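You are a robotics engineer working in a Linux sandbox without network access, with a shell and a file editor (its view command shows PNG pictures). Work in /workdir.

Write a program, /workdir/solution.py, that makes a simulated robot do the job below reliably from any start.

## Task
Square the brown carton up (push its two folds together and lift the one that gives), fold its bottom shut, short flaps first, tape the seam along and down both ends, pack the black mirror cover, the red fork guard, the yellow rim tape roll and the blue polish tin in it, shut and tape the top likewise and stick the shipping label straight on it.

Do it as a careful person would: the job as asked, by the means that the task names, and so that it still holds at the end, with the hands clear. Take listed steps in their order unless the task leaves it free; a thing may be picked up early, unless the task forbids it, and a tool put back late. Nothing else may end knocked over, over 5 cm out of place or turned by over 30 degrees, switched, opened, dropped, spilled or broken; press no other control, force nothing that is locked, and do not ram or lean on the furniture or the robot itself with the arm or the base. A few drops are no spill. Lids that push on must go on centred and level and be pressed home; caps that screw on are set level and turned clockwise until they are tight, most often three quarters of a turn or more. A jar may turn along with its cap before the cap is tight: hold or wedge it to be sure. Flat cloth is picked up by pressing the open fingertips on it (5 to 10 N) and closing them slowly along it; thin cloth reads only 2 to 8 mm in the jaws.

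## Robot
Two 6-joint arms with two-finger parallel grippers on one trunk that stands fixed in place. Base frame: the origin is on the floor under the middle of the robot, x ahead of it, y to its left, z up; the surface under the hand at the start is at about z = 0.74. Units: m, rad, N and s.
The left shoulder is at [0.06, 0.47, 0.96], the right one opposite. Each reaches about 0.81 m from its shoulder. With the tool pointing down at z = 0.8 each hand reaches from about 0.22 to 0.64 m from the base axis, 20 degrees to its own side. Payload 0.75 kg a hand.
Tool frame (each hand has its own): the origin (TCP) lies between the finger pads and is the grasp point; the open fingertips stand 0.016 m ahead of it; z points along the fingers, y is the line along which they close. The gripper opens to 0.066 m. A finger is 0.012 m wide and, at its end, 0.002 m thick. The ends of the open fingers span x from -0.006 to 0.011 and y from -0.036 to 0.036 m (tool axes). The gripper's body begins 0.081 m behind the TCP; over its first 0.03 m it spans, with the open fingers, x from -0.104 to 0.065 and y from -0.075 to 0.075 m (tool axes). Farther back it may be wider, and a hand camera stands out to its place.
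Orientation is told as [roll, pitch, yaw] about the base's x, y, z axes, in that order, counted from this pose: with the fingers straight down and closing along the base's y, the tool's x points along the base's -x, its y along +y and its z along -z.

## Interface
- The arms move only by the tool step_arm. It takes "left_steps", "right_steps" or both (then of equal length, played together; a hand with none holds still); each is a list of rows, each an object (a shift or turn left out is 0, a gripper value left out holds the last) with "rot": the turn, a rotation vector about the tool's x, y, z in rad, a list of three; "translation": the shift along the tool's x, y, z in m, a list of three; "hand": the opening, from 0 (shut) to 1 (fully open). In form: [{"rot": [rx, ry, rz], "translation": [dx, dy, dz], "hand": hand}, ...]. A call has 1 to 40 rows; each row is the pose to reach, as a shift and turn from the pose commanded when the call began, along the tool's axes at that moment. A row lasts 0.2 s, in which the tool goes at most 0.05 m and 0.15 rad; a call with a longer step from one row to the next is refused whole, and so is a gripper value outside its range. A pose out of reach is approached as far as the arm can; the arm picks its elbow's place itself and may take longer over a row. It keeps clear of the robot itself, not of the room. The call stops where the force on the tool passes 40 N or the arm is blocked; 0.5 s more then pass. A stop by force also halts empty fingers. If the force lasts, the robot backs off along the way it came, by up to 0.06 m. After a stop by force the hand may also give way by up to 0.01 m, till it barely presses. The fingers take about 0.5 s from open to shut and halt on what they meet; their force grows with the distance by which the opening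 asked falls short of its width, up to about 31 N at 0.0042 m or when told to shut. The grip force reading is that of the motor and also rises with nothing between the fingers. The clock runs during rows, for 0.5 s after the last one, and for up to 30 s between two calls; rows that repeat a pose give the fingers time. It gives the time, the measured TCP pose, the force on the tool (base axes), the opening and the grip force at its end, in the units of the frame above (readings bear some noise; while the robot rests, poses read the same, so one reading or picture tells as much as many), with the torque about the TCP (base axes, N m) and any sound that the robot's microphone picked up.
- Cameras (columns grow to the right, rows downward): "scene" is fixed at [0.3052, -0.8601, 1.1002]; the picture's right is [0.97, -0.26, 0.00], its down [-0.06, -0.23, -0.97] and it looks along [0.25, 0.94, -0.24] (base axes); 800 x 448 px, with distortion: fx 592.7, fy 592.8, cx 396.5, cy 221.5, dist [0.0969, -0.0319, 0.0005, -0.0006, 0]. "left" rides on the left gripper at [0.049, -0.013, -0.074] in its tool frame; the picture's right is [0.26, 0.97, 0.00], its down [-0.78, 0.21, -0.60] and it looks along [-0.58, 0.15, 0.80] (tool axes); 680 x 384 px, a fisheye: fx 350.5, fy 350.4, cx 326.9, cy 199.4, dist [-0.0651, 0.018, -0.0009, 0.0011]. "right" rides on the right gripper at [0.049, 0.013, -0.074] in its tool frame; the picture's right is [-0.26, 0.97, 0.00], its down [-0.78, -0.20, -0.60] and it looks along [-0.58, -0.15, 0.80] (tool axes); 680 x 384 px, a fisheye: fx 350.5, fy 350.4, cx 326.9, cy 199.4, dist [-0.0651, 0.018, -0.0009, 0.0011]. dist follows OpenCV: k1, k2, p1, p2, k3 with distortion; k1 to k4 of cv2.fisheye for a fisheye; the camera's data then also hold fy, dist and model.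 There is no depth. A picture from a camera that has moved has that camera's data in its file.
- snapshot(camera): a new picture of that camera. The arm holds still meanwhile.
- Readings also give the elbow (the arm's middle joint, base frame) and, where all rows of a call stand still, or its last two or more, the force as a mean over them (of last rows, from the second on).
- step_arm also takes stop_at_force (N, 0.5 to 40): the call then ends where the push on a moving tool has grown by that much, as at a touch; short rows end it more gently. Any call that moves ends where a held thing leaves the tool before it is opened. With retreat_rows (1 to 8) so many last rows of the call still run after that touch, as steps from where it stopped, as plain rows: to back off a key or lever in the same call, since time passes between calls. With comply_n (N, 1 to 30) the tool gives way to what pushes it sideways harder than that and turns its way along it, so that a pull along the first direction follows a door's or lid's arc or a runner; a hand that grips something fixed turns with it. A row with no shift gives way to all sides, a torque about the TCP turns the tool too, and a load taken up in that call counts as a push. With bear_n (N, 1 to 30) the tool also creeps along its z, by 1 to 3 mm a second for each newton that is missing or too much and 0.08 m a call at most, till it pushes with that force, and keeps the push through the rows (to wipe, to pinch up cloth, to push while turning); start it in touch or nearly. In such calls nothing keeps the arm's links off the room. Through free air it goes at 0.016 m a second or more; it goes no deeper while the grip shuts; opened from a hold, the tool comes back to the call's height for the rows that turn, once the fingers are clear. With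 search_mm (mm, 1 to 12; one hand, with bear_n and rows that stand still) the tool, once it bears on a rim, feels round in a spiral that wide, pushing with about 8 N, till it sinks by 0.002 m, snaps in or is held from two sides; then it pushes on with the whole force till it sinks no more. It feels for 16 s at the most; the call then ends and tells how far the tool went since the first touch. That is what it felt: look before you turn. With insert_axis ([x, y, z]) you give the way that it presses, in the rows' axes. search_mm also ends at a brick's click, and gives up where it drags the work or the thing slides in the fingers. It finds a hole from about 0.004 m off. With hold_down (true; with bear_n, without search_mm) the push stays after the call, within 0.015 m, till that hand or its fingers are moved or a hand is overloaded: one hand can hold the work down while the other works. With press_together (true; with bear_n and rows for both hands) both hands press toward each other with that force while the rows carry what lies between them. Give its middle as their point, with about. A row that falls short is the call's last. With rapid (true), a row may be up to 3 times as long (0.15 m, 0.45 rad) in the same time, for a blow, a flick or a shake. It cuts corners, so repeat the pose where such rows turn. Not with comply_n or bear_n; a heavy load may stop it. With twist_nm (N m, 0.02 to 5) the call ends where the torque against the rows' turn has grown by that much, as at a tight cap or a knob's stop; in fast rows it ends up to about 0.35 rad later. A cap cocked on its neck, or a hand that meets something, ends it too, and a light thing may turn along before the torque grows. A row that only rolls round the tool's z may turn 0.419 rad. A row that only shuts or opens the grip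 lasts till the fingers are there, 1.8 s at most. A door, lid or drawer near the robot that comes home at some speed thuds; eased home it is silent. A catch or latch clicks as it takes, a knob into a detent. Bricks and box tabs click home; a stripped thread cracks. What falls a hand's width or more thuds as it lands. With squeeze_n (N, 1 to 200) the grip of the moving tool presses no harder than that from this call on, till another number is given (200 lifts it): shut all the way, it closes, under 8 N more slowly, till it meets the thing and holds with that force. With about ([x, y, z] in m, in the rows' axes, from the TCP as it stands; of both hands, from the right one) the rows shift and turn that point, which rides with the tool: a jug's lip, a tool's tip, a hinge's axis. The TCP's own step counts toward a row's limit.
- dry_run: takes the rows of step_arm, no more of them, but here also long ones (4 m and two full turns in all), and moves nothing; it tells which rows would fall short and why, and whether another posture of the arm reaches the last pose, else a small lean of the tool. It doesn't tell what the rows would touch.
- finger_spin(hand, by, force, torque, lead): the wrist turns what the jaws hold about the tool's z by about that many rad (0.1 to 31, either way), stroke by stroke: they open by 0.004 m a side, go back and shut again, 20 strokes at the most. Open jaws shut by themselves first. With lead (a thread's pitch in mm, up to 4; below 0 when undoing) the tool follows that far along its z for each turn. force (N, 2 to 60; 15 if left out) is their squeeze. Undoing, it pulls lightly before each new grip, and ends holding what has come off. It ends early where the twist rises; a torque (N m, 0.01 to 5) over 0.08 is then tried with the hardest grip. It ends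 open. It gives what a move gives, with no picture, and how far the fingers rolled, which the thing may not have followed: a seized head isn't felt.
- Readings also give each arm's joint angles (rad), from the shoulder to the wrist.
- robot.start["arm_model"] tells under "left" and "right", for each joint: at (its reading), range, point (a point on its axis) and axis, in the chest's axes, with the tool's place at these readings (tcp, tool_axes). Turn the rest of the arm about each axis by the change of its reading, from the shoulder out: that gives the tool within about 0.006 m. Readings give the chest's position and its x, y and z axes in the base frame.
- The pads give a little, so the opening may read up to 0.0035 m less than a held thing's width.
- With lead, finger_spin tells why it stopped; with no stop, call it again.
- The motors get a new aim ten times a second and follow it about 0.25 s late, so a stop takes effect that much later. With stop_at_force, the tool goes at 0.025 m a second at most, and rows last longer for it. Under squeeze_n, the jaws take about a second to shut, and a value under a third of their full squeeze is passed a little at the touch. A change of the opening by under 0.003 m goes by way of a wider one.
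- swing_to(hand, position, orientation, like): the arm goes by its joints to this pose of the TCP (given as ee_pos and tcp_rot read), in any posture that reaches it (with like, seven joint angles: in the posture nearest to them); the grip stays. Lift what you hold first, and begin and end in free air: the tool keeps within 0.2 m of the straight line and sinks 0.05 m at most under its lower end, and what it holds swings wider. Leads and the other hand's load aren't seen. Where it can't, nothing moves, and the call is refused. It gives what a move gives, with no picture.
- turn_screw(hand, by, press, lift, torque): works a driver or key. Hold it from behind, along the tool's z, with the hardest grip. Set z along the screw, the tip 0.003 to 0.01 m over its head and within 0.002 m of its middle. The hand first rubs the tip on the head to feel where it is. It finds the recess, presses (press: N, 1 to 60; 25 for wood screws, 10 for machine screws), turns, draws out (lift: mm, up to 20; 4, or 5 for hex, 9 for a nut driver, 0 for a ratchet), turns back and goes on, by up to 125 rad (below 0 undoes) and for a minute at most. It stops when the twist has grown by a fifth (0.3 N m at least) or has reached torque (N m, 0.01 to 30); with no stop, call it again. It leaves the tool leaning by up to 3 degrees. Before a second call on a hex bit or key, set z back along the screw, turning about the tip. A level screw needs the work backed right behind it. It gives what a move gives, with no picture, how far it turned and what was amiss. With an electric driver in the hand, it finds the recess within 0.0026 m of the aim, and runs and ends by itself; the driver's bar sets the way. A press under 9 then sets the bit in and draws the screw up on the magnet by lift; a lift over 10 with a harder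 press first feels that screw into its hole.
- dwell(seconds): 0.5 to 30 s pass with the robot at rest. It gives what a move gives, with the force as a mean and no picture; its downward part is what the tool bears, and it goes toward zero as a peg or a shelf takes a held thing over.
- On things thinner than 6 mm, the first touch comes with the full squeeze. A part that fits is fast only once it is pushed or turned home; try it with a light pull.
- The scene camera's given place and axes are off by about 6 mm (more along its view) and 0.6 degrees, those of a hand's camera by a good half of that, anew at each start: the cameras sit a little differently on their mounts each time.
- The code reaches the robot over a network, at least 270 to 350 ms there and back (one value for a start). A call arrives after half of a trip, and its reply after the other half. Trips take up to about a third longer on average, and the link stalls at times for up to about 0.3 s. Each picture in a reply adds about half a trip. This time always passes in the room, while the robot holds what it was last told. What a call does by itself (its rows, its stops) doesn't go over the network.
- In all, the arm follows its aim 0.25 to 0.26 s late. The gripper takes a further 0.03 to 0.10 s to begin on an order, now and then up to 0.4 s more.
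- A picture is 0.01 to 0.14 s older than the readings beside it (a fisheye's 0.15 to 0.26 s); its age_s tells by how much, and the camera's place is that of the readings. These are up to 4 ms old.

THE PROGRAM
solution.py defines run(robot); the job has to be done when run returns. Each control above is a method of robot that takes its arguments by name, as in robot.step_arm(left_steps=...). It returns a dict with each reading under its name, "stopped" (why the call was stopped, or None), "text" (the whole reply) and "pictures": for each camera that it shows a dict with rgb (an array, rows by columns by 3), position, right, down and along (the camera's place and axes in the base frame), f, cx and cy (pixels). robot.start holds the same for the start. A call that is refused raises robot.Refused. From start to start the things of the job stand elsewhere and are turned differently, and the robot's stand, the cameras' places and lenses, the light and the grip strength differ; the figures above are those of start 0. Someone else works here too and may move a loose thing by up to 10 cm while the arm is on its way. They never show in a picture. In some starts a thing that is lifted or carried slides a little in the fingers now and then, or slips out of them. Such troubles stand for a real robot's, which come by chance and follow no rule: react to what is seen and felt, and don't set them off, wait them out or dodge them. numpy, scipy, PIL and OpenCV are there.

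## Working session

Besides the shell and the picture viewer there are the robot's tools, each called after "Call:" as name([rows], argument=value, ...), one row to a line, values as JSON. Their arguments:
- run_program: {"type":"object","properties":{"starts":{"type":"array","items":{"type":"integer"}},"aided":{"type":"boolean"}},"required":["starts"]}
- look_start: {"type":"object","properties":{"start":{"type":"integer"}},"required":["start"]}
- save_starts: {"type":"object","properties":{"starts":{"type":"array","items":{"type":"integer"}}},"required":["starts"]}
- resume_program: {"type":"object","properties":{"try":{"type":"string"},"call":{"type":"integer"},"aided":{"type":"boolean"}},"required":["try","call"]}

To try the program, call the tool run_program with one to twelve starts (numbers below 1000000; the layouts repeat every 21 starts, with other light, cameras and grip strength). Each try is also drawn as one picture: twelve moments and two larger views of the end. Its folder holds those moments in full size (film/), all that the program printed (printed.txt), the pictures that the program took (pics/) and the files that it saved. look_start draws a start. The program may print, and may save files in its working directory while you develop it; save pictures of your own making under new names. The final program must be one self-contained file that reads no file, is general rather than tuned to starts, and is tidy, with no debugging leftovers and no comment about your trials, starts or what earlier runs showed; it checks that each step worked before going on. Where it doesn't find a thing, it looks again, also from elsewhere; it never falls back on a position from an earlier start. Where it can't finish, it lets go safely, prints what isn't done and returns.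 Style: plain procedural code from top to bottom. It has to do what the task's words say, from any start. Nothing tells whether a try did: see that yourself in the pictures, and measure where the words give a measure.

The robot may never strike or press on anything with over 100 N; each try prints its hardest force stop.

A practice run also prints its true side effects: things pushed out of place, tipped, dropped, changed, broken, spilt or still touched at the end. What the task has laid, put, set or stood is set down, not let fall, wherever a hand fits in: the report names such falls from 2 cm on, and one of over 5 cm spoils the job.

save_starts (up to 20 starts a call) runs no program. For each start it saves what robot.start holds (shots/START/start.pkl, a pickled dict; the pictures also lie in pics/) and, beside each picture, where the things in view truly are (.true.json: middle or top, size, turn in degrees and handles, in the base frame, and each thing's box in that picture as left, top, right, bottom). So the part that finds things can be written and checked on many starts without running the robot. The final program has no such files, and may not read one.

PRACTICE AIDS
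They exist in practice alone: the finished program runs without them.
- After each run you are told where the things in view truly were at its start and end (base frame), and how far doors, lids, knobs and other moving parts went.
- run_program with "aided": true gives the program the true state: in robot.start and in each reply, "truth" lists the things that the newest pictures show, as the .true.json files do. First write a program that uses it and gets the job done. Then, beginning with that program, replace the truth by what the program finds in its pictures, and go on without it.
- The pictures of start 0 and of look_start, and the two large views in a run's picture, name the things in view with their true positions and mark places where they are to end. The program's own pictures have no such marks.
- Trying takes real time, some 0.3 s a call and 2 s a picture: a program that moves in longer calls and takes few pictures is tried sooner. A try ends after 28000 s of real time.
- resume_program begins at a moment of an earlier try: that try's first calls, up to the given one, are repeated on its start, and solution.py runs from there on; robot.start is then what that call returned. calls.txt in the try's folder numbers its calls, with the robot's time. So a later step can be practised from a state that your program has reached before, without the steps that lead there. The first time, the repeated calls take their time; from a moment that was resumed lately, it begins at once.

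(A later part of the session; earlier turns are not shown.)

```bash
cd /workdir && ls && wc -l src/*.py
```

```text
__pycache__
cals.py
col.py
dev.py
ed.py
ex_lib.py
exp.py
exp_flip.py
exp_pack.py
exp_put.py
exp_splay.py
exp_sq.py
exp_tape1.py
exp_tape2.py
exp_topflaps.py
fl
lay.py
lg
mk
mm.py
mont.py
old
pics
runs
scan.py
shots
sm
solution.py
src
start0
tmp
trace.py
tv.py
  366 src/a_base.py
  286 src/b_vision.py
  309 src/c_find.py
  274 src/d_steps.py
  160 src/e_tape.py
  142 src/f_pack.py
   50 src/g_run.py
   83 src/z_dev.py
 1670 total
```

```bash
cd /workdir && cat src/a_base.py src/b_vision.py
```

```text
from itertools import combinations, product
from types import SimpleNamespace

import cv2
import numpy as np
from scipy.optimize import least_squares
from scipy.spatial.transform import Rotation

X, Y, Z = np.eye(3)
SIDE = {"left": 1, "right": -1}
TABLE = 0.74
LONG, SHORT = 0.105, 0.075               # half the carton's inner length and width
CARD, FLAP = 0.0035, 0.075               # the card's thickness and a flap's length
UPRIGHT, UPTURNED = 0.8425, 0.9165       # height of the carton's upper rim, on its bottom and on its open top flaps
GUN_ROLL, GUN_ROLLER, GUN_HANDLE = np.array([[0.0345, 0.0095, 0], [0.1415, -0.049, 0], [-0.089, -0.018, 0]])    # x to its nose, z along its hub
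GUN_WEIGHT = 3.7
CANT = 4
HIDDEN = -4.0                            # brightness below which a pixel stands for something that is not in view
CELL = 0.005
MAP_X, MAP_Y = np.arange(0.05, 0.85, CELL), np.arange(-0.55, 0.7, CELL)
DOWN = np.diag([-1.0, 1.0, -1.0])        # tool axes with the fingers straight down
ROLLED = np.diag([-1.0, -1.0, 1.0])      # half a turn about the fingers
OPENING = 0.066
TIP, CAMERA_EDGE, BACK_EDGE = np.array([[0.0042, 0, 0.016], [0.0094, 0, 0.016], [-0.001, 0, 0.016]])    # the fingers' ends
HAND_BLOCKS = np.array([[[-0.012, -0.05, -0.04], [0.014, 0.05, 0.016]], [[-0.035, -0.075, -0.111], [0.035, 0.075, -0.04]],
                        [[0.035, -0.03, -0.1], [0.065, 0.03, -0.066]], [[-0.113, -0.025, -0.14], [-0.06, 0.025, -0.094]],
                        [[-0.035, -0.035, -0.23], [0.035, 0.035, -0.111]]])       # fingers, rail, camera, bracket, wrist
JOINT_RANGE = np.array([[-3.0, 3.0], [-1.78, 1.19], [0.33, 3.07], [-3.0, 3.0], [-1.8, 2.16], [-3.0, 3.0]])
FRICTION = np.radians([0.25, 0.48, 0.47, 0.12, 0.11, 0.28])     # how far each joint trails its command
STIFFNESS = np.array([66.0, 220.0, 195.0, 45.0, 80.0, 8.0])     # N m per rad
SAG = np.array([0.0, 6.8, 6.0, 2.0, 2.0, 0.0])                  # N at the tool that each joint's servo does not carry

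state = SimpleNamespace()


class Trouble(Exception):
    """A step that did not work and cannot be mended."""


# ---------------------------------------------------------------- geometry

def vec(*a):
    return np.array(a, float)


def unit(v):
    return np.asarray(v, float) / np.linalg.norm(v)


def turn(axis, degrees):
    return Rotation.from_rotvec(unit(axis) * np.radians(degrees)).as_matrix()


def rotvec(R):
    return Rotation.from_matrix(R).as_rotvec()


def from_rotvec(v):
    return Rotation.from_rotvec(v).as_matrix()


def heading(v):
    return np.degrees(np.arctan2(v[1], v[0]))


def level(degrees):
    return leaning(X, Y, degrees)


def leaning(a, b, degrees):
    """The direction a, leant toward b."""
    return a * np.cos(np.radians(degrees)) + b * np.sin(np.radians(degrees))


def wrap(degrees, period=360):
    return (degrees + period / 2) % period - period / 2


def tool_axes(along, x):
    """Tool axes with the fingers along `along` and the camera's side toward `x`."""
    z = unit(along)
    y = unit(np.cross(z, x))
    return np.column_stack([np.cross(y, z), y, z])


def inward(out, slope, down=-Z):
    """Tool axes for a hand that comes from the side `out`, sloping down, with its camera underneath."""
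    return tool_axes(leaning(-out, down, slope), leaning(down, out, slope))


def between(a, b, t):
    return a[0] + (b[0] - a[0]) * t, a[1] @ from_rotvec(rotvec(a[1].T @ b[1]) * t)


def placed(point, R, target):
    """The tool pose with axes R that has `point` (tool frame) at `target`."""
    return target - R @ point, R


def shifted(pose, by):
    return pose[0] + by, pose[1]


# ---------------------------------------------------------------- kinematics

def spin_z(a):
    return np.array([[np.cos(a), -np.sin(a), 0], [np.sin(a), np.cos(a), 0], [0, 0, 1]])


def spin_y(a):
    return np.array([[np.cos(a), 0, np.sin(a)], [0, 1, 0], [-np.sin(a), 0, np.cos(a)]])


def forward(hand, q):
    s = SIDE[hand]
    R = spin_z(-s * q[0]) @ spin_y(q[1])
    p = vec(0.06, 0.47 * s, 0.96) + R @ vec(0.0595, 0, 0.3)
    R = R @ spin_y(q[2])
    p = p + 0.3 * R[:, 2]
    R = R @ spin_z(-s * q[3]) @ spin_y(q[4]) @ spin_z(-s * q[5])
    return p + 0.1997 * R[:, 2], R


def flipped(q):
    """The same pose with the wrist bent the other way."""
    return q * vec(1, 1, 1, 1, -1, 1) + vec(0, 0, 0, np.pi, 0, np.pi)


def inverse(hand, pose, near=None):
    """Joint angles for a pose (the arm stretched where it is too far), wrist posture nearest to `near`."""
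    p, R = pose
    s = SIDE[hand]
    w = p - 0.1997 * R[:, 2] - vec(0.06, 0.47 * s, 0.96)
    waist, out = np.arctan2(w[1], w[0]), np.hypot(w[0], w[1])
    upper, crank = np.hypot(0.0595, 0.3), np.arctan2(0.0595, 0.3)
    bend = np.arccos(np.clip((w @ w - upper ** 2 - 0.09) / (0.6 * upper), -1, 1))
    shoulder = np.arctan2(out, w[2]) - np.arctan2(0.3 * np.sin(bend), upper + 0.3 * np.cos(bend)) - crank
    M = (spin_z(waist) @ spin_y(shoulder + bend + crank)).T @ R
    q = vec(-s * waist, shoulder, bend + crank, -s * np.arctan2(M[1, 2], M[0, 2]),
            np.arccos(np.clip(M[2, 2], -1, 1)), -s * np.arctan2(M[2, 1], -M[2, 0]))
    if near is None:
        return q
    options = [near + wrap(o - near, 2 * np.pi) for o in (q, flipped(q))]
    return min(options, key=lambda o: np.abs(o - near).sum())


def strain(hand, q, push):
    """How far the command must lead each joint to carry the arm and to exert this force and torque."""
    p, R = forward(hand, q)
    moved = [forward(hand, q + 1e-5 * e) for e in np.eye(6)]
    levers = np.array([[*(a - p), *(B @ R.T)[[2, 0, 1], [1, 2, 0]]] for a, B in moved]) / 1e-5
    return (levers @ push + levers[:, 2] * SAG) / STIFFNESS


def firmest(hand, pose):
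    """The largest multiple of a pose's force that the soft arm exerts before the robot takes it for blocked."""
    q = inverse(hand, pose[:2])
    return 0.045 / np.linalg.norm(forward(hand, q + strain(hand, q, wrench(pose[2])) - strain(hand, q, wrench()))[0] - pose[0])


def wrench(push=()):
    """A force, or a force and a torque, as six numbers."""
    return np.r_[push, np.zeros(6)][:6]


def joint_room(q):
    """How far the joints are from their ends; below 0 the pose is out of reach."""
    return min((q - JOINT_RANGE[:, 0]).min(), (JOINT_RANGE[:, 1] - q).min())


# ---------------------------------------------------------------- motion

def read_joints(hand):
    reply = state.reply
    pose = np.array(reply[hand + "_ee_pos"]), Rotation.from_euler("xyz", reply[hand + "_tcp_rot"]).as_matrix() @ DOWN
    return inverse(hand, pose, np.delete(np.array(reply[hand + "_joint angles"]), 2))


def where(hand):
    """The true pose of a hand."""
    return forward(hand, read_joints(hand) + state.arm[hand].offset)


def aim(hand):
    """The true pose that a hand was last sent to."""
    return forward(hand, state.arm[hand].target)


def width(hand):
    return state.reply[hand + "_width"]


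def lag(hand):
    """How far a hand is from where it was sent."""
    return np.linalg.norm(where(hand)[0] - aim(hand)[0])


def begin(robot):
    state.robot, state.reply, state.white, state.box = robot, robot.start, {}, None
    state.arm = {hand: SimpleNamespace(offset=np.zeros(6), mount=np.zeros(6), load=[]) for hand in SIDE}
    for hand in SIDE:
        take_stock(hand)


def take_stock(hand):
    """Take the place where the arm has come to rest as its aim and its command."""
    arm = state.arm[hand]
    arm.command = forward(hand, read_joints(hand))
    arm.target = read_joints(hand) + arm.offset
    arm.strain, arm.way, arm.push = np.zeros((3, 6))


def lead(hand, pose, push, near=None):
    """The command that brings the soft joints to a true pose, pushing with a force there."""
    arm = state.arm[hand]
    q = inverse(hand, pose, near)
    bend = strain(hand, q, push)
    arm.way = np.clip(arm.way + (q + bend - arm.target - arm.strain) / np.radians(0.12), -1, 1)
    arm.target, arm.strain, arm.push = q, bend, push
    return q + bend - arm.offset + FRICTION * arm.way


def joint_path(hand, poses, near):
    """Joint angles along a list of poses, begun in the posture nearest to `near`."""
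    path = [inverse(hand, poses[0][:2], near)]
    for a, b in zip(poses, poses[1:]):
        parts = 1 + int(np.linalg.norm(rotvec(a[1].T @ b[1])) / 0.2 + np.linalg.norm(b[0] - a[0]) / 0.06)
        for t in np.linspace(0, 1, parts + 1)[1:]:
            path.append(inverse(hand, between(a, b, t), path[-1]))
    return path


def room(hand, poses):
    """The least room that the joints have along a list of poses, and the posture to begin it in."""
    q = inverse(hand, poses[0][:2])
    paths = [joint_path(hand, poses, near) for near in (q, wrap(flipped(q), 2 * np.pi))]
    return max(((min(0.3, *map(joint_room, path)), path[0]) for path in paths), key=lambda found: found[0])


def swing(hand, *poses):
    """Go by the joints through free air to the first pose, in a posture that suits the others. Tells whether the hand got there."""
    q = lead(hand, poses[0][:2], wrench(*poses[0][2:]), room(hand, poses)[1])
    state.arm[hand].command = p, R = forward(hand, q)
    try:
        state.reply = state.robot.swing_to(hand=hand, position=p.tolist(), like=np.insert(q, 2, 0.0).tolist(),
                                           orientation=Rotation.from_matrix(R @ DOWN).as_euler("xyz").tolist())
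        if not state.reply["stopped"]:
            return True
    except state.robot.Refused:
        pass
    take_stock(hand)
    return False


def play(commands, grip, options):
    """Send commanded poses as rows. Returns False where the robot stopped short of them."""
    for first in range(0, len(next(iter(commands.values()))), 40):
        steps = {}
        for hand, poses in commands.items():
            p0, R0 = state.arm[hand].command
            opening = {"hand": grip[hand]} if hand in grip else {}
            steps[hand + "_steps"] = [dict(rot=rotvec(R0.T @ R).tolist(), translation=(R0.T @ (p - p0)).tolist(), **opening)
                                      for p, R in poses[first:first + 40]]
            state.arm[hand].command = poses[first:first + 40][-1]
        state.reply = state.robot.step_arm(**steps, **options)
        if state.reply["stopped"] or "out of reach" in state.reply["text"]:
            for hand in commands:
                take_stock(hand)
            return False
    return True


def go(ways, grip=None, pace=0.03, rest=0, **options):
    """Lead the hands side by side through lists of true poses, at `pace` metres a row.

    A pose may have a third member, the force with which the tool is to push there."""
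    ways = {hand: [(*aim(hand), state.arm[hand].push)] + [(*pose[:2], wrench(*pose[2:])) for pose in way] for hand, way in ways.items()}
    commands = {hand: [] for hand in ways}
    for k in range(1, len(next(iter(ways.values())))):
        legs = {hand: way[k - 1:k + 1] for hand, way in ways.items()}
        rows = max(max((np.linalg.norm(b[0] - a[0]) + 0.002 * np.linalg.norm((b[2] - a[2])[:3])) / pace,
                       np.linalg.norm(rotvec(a[1].T @ b[1])) / min(0.11, 6 * pace)) for a, b in legs.values())
        for t in np.linspace(0, 1, max(1, int(np.ceil(rows - 1e-6))) + 1)[1:]:
            steps = {hand: (commands[hand][-1] if commands[hand] else state.arm[hand].command,
                            forward(hand, lead(hand, between(a, b, t), a[2] + (b[2] - a[2]) * t, state.arm[hand].target)))
                     for hand, (a, b) in legs.items()}
            parts = 1 + int(max(max(np.linalg.norm(b[0] - a[0]) / 0.048, np.linalg.norm(rotvec(a[1].T @ b[1])) / 0.145)
                                for a, b in steps.values()))
            for hand, (a, b) in steps.items():
                commands[hand] += [between(a, b, (i + 1) / parts) for i in range(parts)]
    return play({hand: poses + poses[-1:] * rest for hand, poses in commands.items()}, grip or {}, options)


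def move(hand, *poses, grip=None, **options):
    return go({hand: list(poses)}, None if grip is None else {hand: grip}, **options)


def set_grip(hand, opening, **options):
    return play({hand: [state.arm[hand].command]}, {hand: opening}, options)


def both(pose, *stages, **options):
    """Lead both hands through pose(side, *stage) for each stage."""
    return go({hand: [pose(s, *stage) for stage in stages] for hand, s in SIDE.items()}, **options)


def hand_points(hand, pose):
    """Corners of a hand and its load."""
    corners = [corner for low, high in HAND_BLOCKS for corner in product(*zip(low, high))]
    return pose[0] + np.array(corners + list(state.arm[hand].load)) @ pose[1].T


def arm_points(hand, q):
    """Points on a hand and along its forearm."""
    p, R = forward(hand, q)
    wrist, forearm = p - 0.1997 * R[:, 2], spin_z(-SIDE[hand] * q[0]) @ spin_y(q[1] + q[2]) @ Z
    return np.vstack([hand_points(hand, (p, R)), np.linspace(p, wrist, 6), np.linspace(wrist, wrist - 0.3 * forearm, 8)])


def headroom(hand, pose):
    """How far a hand and its load are above the things on the table, the robot's stand, the leaflet and the carton."""
    x, y, z = hand_points(hand, pose).T
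    top = np.maximum(np.where(x < 0.2, 0.85, 0.82), np.minimum(TABLE + 1.8 * (x - 0.6), 1.02) * (y > -0.13))
    if state.box:
        top = np.maximum(top, state.box.top * (np.hypot(x - state.box.at[0], y - state.box.at[1]) < 0.18))
    return (z - top).min()


def way_out(hand, pose, share):
    """Poses that lead from a pose up into free air and a share of the way to the hand's own side."""
    above = shifted(pose, Z * max(0.0, 0.015 - headroom(hand, pose[:2])))
    return [above, shifted(above, share * (vec(0.3, 0.42 * SIDE[hand], 1.1) - above[0]))]


def plan_travel(hand, poses):
    """Ways to leave the hand's place and to enter the first pose, with a swing between them, best first."""
    other = arm_points(*[(name, arm.target) for name, arm in state.arm.items() if name != hand][0])
    plans = []
    for out, back in ((0, 0), (0.2, 0.2), (0.5, 0), (0, 0.5), (0.5, 0.5), (1, 0.5), (0.5, 1), (1, 1)):
        leave, enter = way_out(hand, aim(hand), out), way_out(hand, poses[0], back)[::-1]
        path = joint_path(hand, [aim(hand)] + leave, state.arm[hand].target)
        spare, q = room(hand, enter + list(poses))
        swung = np.linspace(path[-1], q, 14)
        above = min(headroom(hand, forward(hand, on_way)) for on_way in swung)
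        apart = min(np.linalg.norm(arm_points(hand, on_way)[:, None] - other, axis=2).min() for on_way in swung)
        plans.append((min(above, 0) + min(apart - 0.085, 0) + min(spare, 0.03) / 4 + min(0.03, *map(joint_room, path)) / 4, leave, enter))
    return [plan[1:] for plan in sorted(plans, key=lambda plan: -round(plan[0], 3))]


def travel(hand, *poses):
    """Bring a hand through free air to the first pose, in a posture that suits the others too."""
    for leave, enter in plan_travel(hand, poses):
        if np.linalg.norm(leave[1][0] - aim(hand)[0]) > 0.002:
            move(hand, *leave, pace=0.04)
        if swing(hand, *enter, *poses):
            return np.linalg.norm(enter[0][0] - poses[0][0]) < 0.002 or move(hand, enter[1], poses[0], pace=0.04)
    raise Trouble(f"the {hand} arm finds no way")


def travel_both(pose, *stages):
    for hand, s in SIDE.items():
        travel(hand, *[pose(s, *stage) for stage in stages])


def park(hand):
    travel(hand, (vec(0.3, 0.42 * SIDE[hand], 1.04), DOWN))


# ---------------------------------------------------------------- cameras

def nominal_mount(hand):
    s = SIDE[hand]
    along = unit(vec(-0.577, 0.153 * s, 0.802))
    right = unit(np.cross(np.cross(along, vec(0.256 * s, 0.9666, 0)), along))
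    return vec(0.0487, -0.0128 * s, -0.0738), np.column_stack([right, np.cross(along, right), along])


def mount(hand, error):
    p, R = nominal_mount(hand)
    return p + error[:3], from_rotvec(error[3:]) @ R


def camera_pose(view, offset, mount_error):
    p, R = forward(view.hand, view.joints + offset)
    at, axes = mount(view.hand, mount_error)
    return p + R @ at, R @ axes


def look(hand):
    """A picture from a hand's camera, with its true pose and its colours relative to the table's green."""
    picture = state.robot.snapshot(camera=hand)["pictures"][hand]
    at, axes = nominal_mount(hand)
    R = Rotation.from_matrix(np.column_stack([picture["right"], picture["down"], picture["along"]])).as_matrix() @ axes.T
    view = SimpleNamespace(hand=hand, lens=picture, joints=inverse(hand, (picture["position"] - R @ at, R), read_joints(hand)))
    view.pose = camera_pose(view, state.arm[hand].offset, state.arm[hand].mount)
    view.rgb = cv2.GaussianBlur(picture["rgb"].astype(np.float32), (0, 0), 0.8)
    logs = np.log(cv2.GaussianBlur(view.rgb, (0, 0), 0.9) + 4)
    tone = np.dstack([logs[..., 0] - logs[..., 1], logs[..., 2] - logs[..., 1], logs[..., 1]])
    if hand not in state.white:
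        green = (tone[..., 0] < -0.1) & (tone[..., 1] < -0.04) & (view.rgb[..., 1] > 45)
        state.white[hand] = np.median(tone[green], axis=0)
    view.tone = tone - state.white[hand].astype(np.float32)
    return view


def hide_fingers(view, opening):
    """Blank out the hand's own fingers and the dark corners of the picture."""
    at, axes = mount(view.hand, state.arm[view.hand].mount)
    hidden = np.ones(view.tone.shape[:2], np.uint8)
    cv2.circle(hidden, (round(view.lens["cx"]), round(view.lens["cy"])), 350, 0, -1)
    for s in (1, -1):
        for t in np.arange(0, 0.07, 0.005):
            corners = [vec(x, s * (opening / 2 + y), 0.016 - k) for k in (t, t + 0.005)
                       for x in (-0.001 - 0.354 * k, 0.0094 + 0.158 * k) for y in (0, 0.002 + 0.554 * k)]
            cv2.fillConvexPoly(hidden, cv2.convexHull(project(view, np.array(corners), (at, axes)).astype(np.int32)), 1)
    view.tone[cv2.dilate(hidden, np.ones((9, 9))) > 0] = -9
    return view


def is_table(tone):
    return (np.hypot(tone[..., 0], tone[..., 1]) < 0.13) & (tone[..., 2] > -1.0)


def is_card(tone):
    return (tone[..., 0] > 0.37) & (tone[..., 0] < 0.66) & (tone[..., 1] < -0.05) & (tone[..., 1] > -0.4)


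def is_carton(tone):
    """Card or tape."""
    return (tone[..., 0] > 0.37) & (tone[..., 0] < 1.0) & (tone[..., 1] < -0.03) & (tone[..., 1] > -1.2)


def project(view, points, pose=None):
    p, R = pose or view.pose
    c, k = view.lens, view.lens["dist"]
    Q = (np.atleast_2d(points) - p) @ R
    r = np.hypot(Q[:, 0], Q[:, 1]) + 1e-12
    t = np.arctan2(r, Q[:, 2])
    t2 = np.minimum(t * t, 2.5)
    s = t * (1 + t2 * (k[0] + t2 * (k[1] + t2 * (k[2] + t2 * k[3])))) / r
    return np.column_stack([Q[:, 0] * s * c["f"] + c["cx"], Q[:, 1] * s * c["fy"] + c["cy"]])


def rays(view, pixels):
    c, k = view.lens, view.lens["dist"]
    pixels = np.atleast_2d(pixels)
    x, y = (pixels[:, 0] - c["cx"]) / c["f"], (pixels[:, 1] - c["cy"]) / c["fy"]
    t = d = np.hypot(x, y) + 1e-12
    for _ in range(10):
        t = d / (1 + t ** 2 * (k[0] + t ** 2 * (k[1] + t ** 2 * (k[2] + t ** 2 * k[3]))))
    return np.column_stack([x / d * np.sin(t), y / d * np.sin(t), np.cos(t)]) @ view.pose[1].T


def on_level(view, pixels, z):
    d = rays(view, pixels)
    return view.pose[0] + d * ((z - view.pose[0][2]) / np.minimum(d[:, 2], -1e-3))[:, None]


def sample(image, pixels, outside=0.0):
    """Picture values at an array of pixels (rows by columns by 2)."""
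    pixels = pixels.astype(np.float32)
    return cv2.remap(image, pixels[..., 0], pixels[..., 1], cv2.INTER_LINEAR, borderValue=(outside,) * 3)


def dotted(lines, spacing=0.006):
    """Points along lines (from, to, outward) with each point's direction and outward side."""
    parts = []
    for a, b, out in lines:
        n = max(3, int(np.linalg.norm(b - a) / spacing))
        parts.append((np.linspace(a, b, n), np.tile(unit(b - a), (n, 1)), np.tile(out, (n, 1))))
    return [np.concatenate(column) for column in zip(*parts)]


def find_edges(view, dots, reach, strength, pose=None):
    """Seek the edge across each dot, up to `reach` pixels away. Gives its pixel, its normal and whether it was found.

    strength(rgb, tone) scores each place of the profiles, which run outward in half pixels."""
    points, along, out = dots
    middle = project(view, points, pose)
    normal = (project(view, points + along * 1e-4, pose) - middle)[:, ::-1] * vec(1, -1)
    normal /= np.linalg.norm(normal, axis=1, keepdims=True) + 1e-12
    normal *= np.where(((project(view, points + out * 1e-4, pose) - middle) * normal).sum(1) < 0, -1, 1)[:, None]
    steps = np.arange(-reach - 8, reach + 8.1, 0.5)
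    pixels = middle[:, None] + normal[:, None] * steps[None, :, None]
    score = strength(sample(view.rgb, pixels), sample(view.tone, pixels, -9.0))
    k, best = np.arange(len(points)), score[:, 16:-16].argmax(1) + 16
    a, b, c = score[k, best - 1], score[k, best], score[k, best + 1]
    fine = np.where((a > 0) & (c > 0), np.clip((a - c) / np.minimum(2 * (a - 2 * b + c), -1e-6), -1, 1), 0)
    return middle + normal * (steps[best] + 0.5 * fine)[:, None], normal, b > 1


def misfit(view, points, edges, pose=None):
    pixels, normal, found = edges
    return ((project(view, points, pose) - pixels) * normal).sum(1) * found


def ahead(profiles, pixels):
    """The profiles' values so many pixels farther out."""
    return np.roll(profiles, -int(2 * pixels), axis=1)


def fall(profiles):
    return ahead(profiles, -1) - ahead(profiles, 1)


def card_on_table(rgb, tone):
    card, table = is_card(tone), is_table(tone)
    return fall(rgb[..., 0]) / 10 * (ahead(card, -3) & ahead(card, -5) & (ahead(table, 3) | ahead(table, 6)))


def finger_edge(rgb, tone):
    light = rgb.max(2)
    return -fall(light) / 8 * (ahead(tone[..., 2], -3) < -0.55)


# ---------------------------------------------------------------- calibration

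def finger_dots():
    """Outline of the open fingertips, in the tool frame."""
    lines = []
    for s in (1, -1):
        back, a, b, pad = (vec(x, y * s, z) for x, y, z in ((0.014, 0.0487, -0.012), (0.0094, 0.0331, 0.016),
                                                          (-0.001, 0.033, 0.016), (-0.0116, 0.0359, -0.014)))
        lines += [(0.8 * a + 0.2 * b, 0.2 * a + 0.8 * b, vec(0, -s, 1)), (0.9 * b + 0.1 * pad, pad, vec(-1, -s, 0)),
                  (0.9 * a + 0.1 * back, back, vec(1, 0, 0.5))]
    return dotted(lines, 0.0015)


def flat_dots(place):
    """Outline of the flat carton's upper face; place is (x, y, heading from its right fold to its left)."""
    lines = [(vec(-0.1795, -0.045, 0.0128), vec(-0.1795, 0.045, 0.0128), -X)]
    for s in (1, -1):
        lines += [(vec(0.173, 0.123 * s, 0.0075), vec(0.037, 0.123 * s, 0.012), Y * s),
                  (vec(0.023, 0.1266 * s, 0.0128), vec(-0.17, 0.1266 * s, 0.0128), Y * s),
                  (vec(0.1785, 0.055 * s, 0.0072), vec(0.1785, 0.118 * s, 0.0072), X),
                  (vec(-0.1756, 0.058 * s, 0.0128), vec(-0.1756, 0.12 * s, 0.0128), -X)]
    points, along, out = (a @ spin_z(np.radians(place[2])).T for a in dotted(lines))
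    return points + vec(place[0], place[1], TABLE), along, out


def survey(views, test, z):
    """Maps of the table at height z, in which `test` holds and in which bare table shows in some view. Rows go along x."""
    grid = np.dstack([*np.meshgrid(MAP_X, MAP_Y, indexing="ij"), np.full((len(MAP_X), len(MAP_Y)), z)])
    tones = np.array([sample(view.tone, project(view, grid.reshape(-1, 3)).reshape(*grid.shape[:2], 2), -9.0) for view in views])
    return test(tones).any(0), is_table(tones).any(0)


def rough_place(views, z, half, angles):
    """Where an oblong of card with these half sides lies at height z, to a centimetre or two, or None."""
    card, table = survey(views, is_carton, z)
    votes = np.where(table, -1, card).astype(np.float32)
    dx, dy = np.meshgrid(*[np.arange(-56, 57) * CELL] * 2, indexing="ij")
    best = (0.3, None)
    for angle in angles:
        a, b = level(angle)[:2]
        beyond = np.maximum(np.abs(dx * a + dy * b) - half[0], np.abs(dy * a - dx * b) - half[1])
        kernel = (beyond < 0) - 0.7 * ((beyond > 0) & (beyond < 0.03))
        score = cv2.filter2D(votes, -1, (kernel / (beyond < 0).sum()).astype(np.float32), borderType=cv2.BORDER_CONSTANT)
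        i, j = np.unravel_index(score.argmax(), score.shape)
        if score[i, j] > best[0]:
            best = (score[i, j], vec(MAP_X[i], MAP_Y[j], angle))
    return best[1]


def facing(hand, R, target, distance):
    """The tool pose with axes R whose camera looks at `target`, drawn toward the shoulder till it is in reach."""
    at, axes = nominal_mount(hand)
    pose = placed(at + axes[:, 2] * distance, R, target)
    home = vec(0.33, 0.33 * SIDE[hand], 1.0)
    for t in np.linspace(0, 1, 21):
        trial = pose[0] + (home - pose[0]) * t, R
        if joint_room(inverse(hand, trial)) > 0.1:
            break
    return trial


def mount_shift(views):
    """How the camera sits on its hand, from the fingertips' outline in the mean of the pictures."""
    mean = SimpleNamespace(lens=views[0].lens, rgb=np.mean([v.rgb for v in views], 0), tone=np.mean([v.tone for v in views], 0))
    dots, error = finger_dots(), np.zeros(6)
    for reach in (25, 14, 6, 3):
        edges = find_edges(mean, dots, reach, finger_edge, mount(views[0].hand, error))
        error = least_squares(lambda e: np.r_[misfit(mean, dots[0], edges, mount(views[0].hand, e)), e[:3] / 0.002, e[3:] / 0.003],
                              error, loss="soft_l1").x
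    return error, lambda e: misfit(mean, dots[0], edges, mount(views[0].hand, e))


def fit_arms(views, place):
    """Learn joint offsets and camera mounts from pictures of the flat carton. Gives its place, or None where a picture does not fit."""
    fingers = {hand: mount_shift([v for v in views if v.hand == hand]) for hand in SIDE}
    part = {"left": slice(3, 15), "right": slice(15, 27)}
    spread = np.r_[np.radians([0.6, 0.6, 0.6, 2.5, 1.5, 3.0]), [0.004] * 3, [0.006] * 3]
    x = np.r_[place, np.zeros(6), fingers["left"][0], np.zeros(6), fingers["right"][0]]

    def pose(view, x):
        return camera_pose(view, x[part[view.hand]][:6], x[part[view.hand]][6:])

    def errors(x):
        points = flat_dots(x[:3])[0]
        return np.concatenate([misfit(v, points, e, pose(v, x)) * 0.5 for v, e in zip(views, edges)]
                              + [np.r_[fingers[hand][1](x[part[hand]][6:]), x[part[hand]] / spread] for hand in SIDE])

    for reach in (45, 25, 12, 5, 3):
        dots = flat_dots(x[:3])
        edges = [find_edges(v, dots, reach, card_on_table, pose(v, x)) for v in views]
        x = least_squares(errors, x, loss="soft_l1", f_scale=max(1.0, reach / 10), max_nfev=8,
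                          x_scale=np.r_[0.01, 0.01, 1, spread, spread]).x
    dots = flat_dots(x[:3])
    for view in views:
        found = find_edges(view, dots, 20, card_on_table, pose(view, x))
        if (np.abs(misfit(view, dots[0], found, pose(view, x)))[found[2]] < 2.5).sum() < 0.6 * max(found[2].sum(), 20):
            return None
    for hand, arm in state.arm.items():
        arm.target = arm.target + x[part[hand]][:6] - arm.offset
        arm.offset, arm.mount = x[part[hand]][:6], x[part[hand]][6:]
    return x[:3]


def overview():
    """Pictures of the whole table from above."""
    views = []
    for y, yaw in ((0.36, 0), (0.2, -35)):
        go({hand: [(vec(0.38, y * s, 1.06), turn(Z, yaw * s) @ turn(Y, 25) @ DOWN)] for hand, s in SIDE.items()}, rest=1)
        views += [look(hand) for hand in SIDE]
    return views


def calibrate():
    """Learn the arms' true joint angles and camera mounts from the flat carton, and keep the pictures. Gives the carton's place."""
    for hand in SIDE:
        swing(hand, (vec(0.33, 0.36 * SIDE[hand], 1.06), DOWN))
    for _ in range(3):
        wide = overview()
        place = rough_place(wide, TABLE + 0.01, (0.179, 0.125), range(30, 151, 3))
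        if place is None:
            continue
        views = []
        for hand, s in SIDE.items():
            move("right" if hand == "left" else "left", (vec(0.3, -0.42 * s, 1.04), DOWN))
            for lean, pitch, roll in ((55, 0, -20), (50, -15, -90), (20, 15, -80), (5, 20, 0), (30, 0, 50), (60, 10, 60)):
                R = turn(X, -lean * s) @ turn(Y, pitch) @ DOWN @ turn(Z, roll * s)
                pose = facing(hand, R, vec(place[0], place[1], TABLE), 0.33)
                move(hand, (np.maximum(pose[0], vec(0.24, -1, 0.89)), R), rest=1)
                views.append(look(hand))
        move("right", (vec(0.3, -0.42, 1.04), DOWN))
        place = fit_arms(views, place)
        if place is not None:
            for view in wide + views:
                view.pose = camera_pose(view, state.arm[view.hand].offset, state.arm[view.hand].mount)
            state.views = [hide_fingers(view, OPENING) for view in wide + views]
            return place
    raise Trouble("the flat carton was not found")
```

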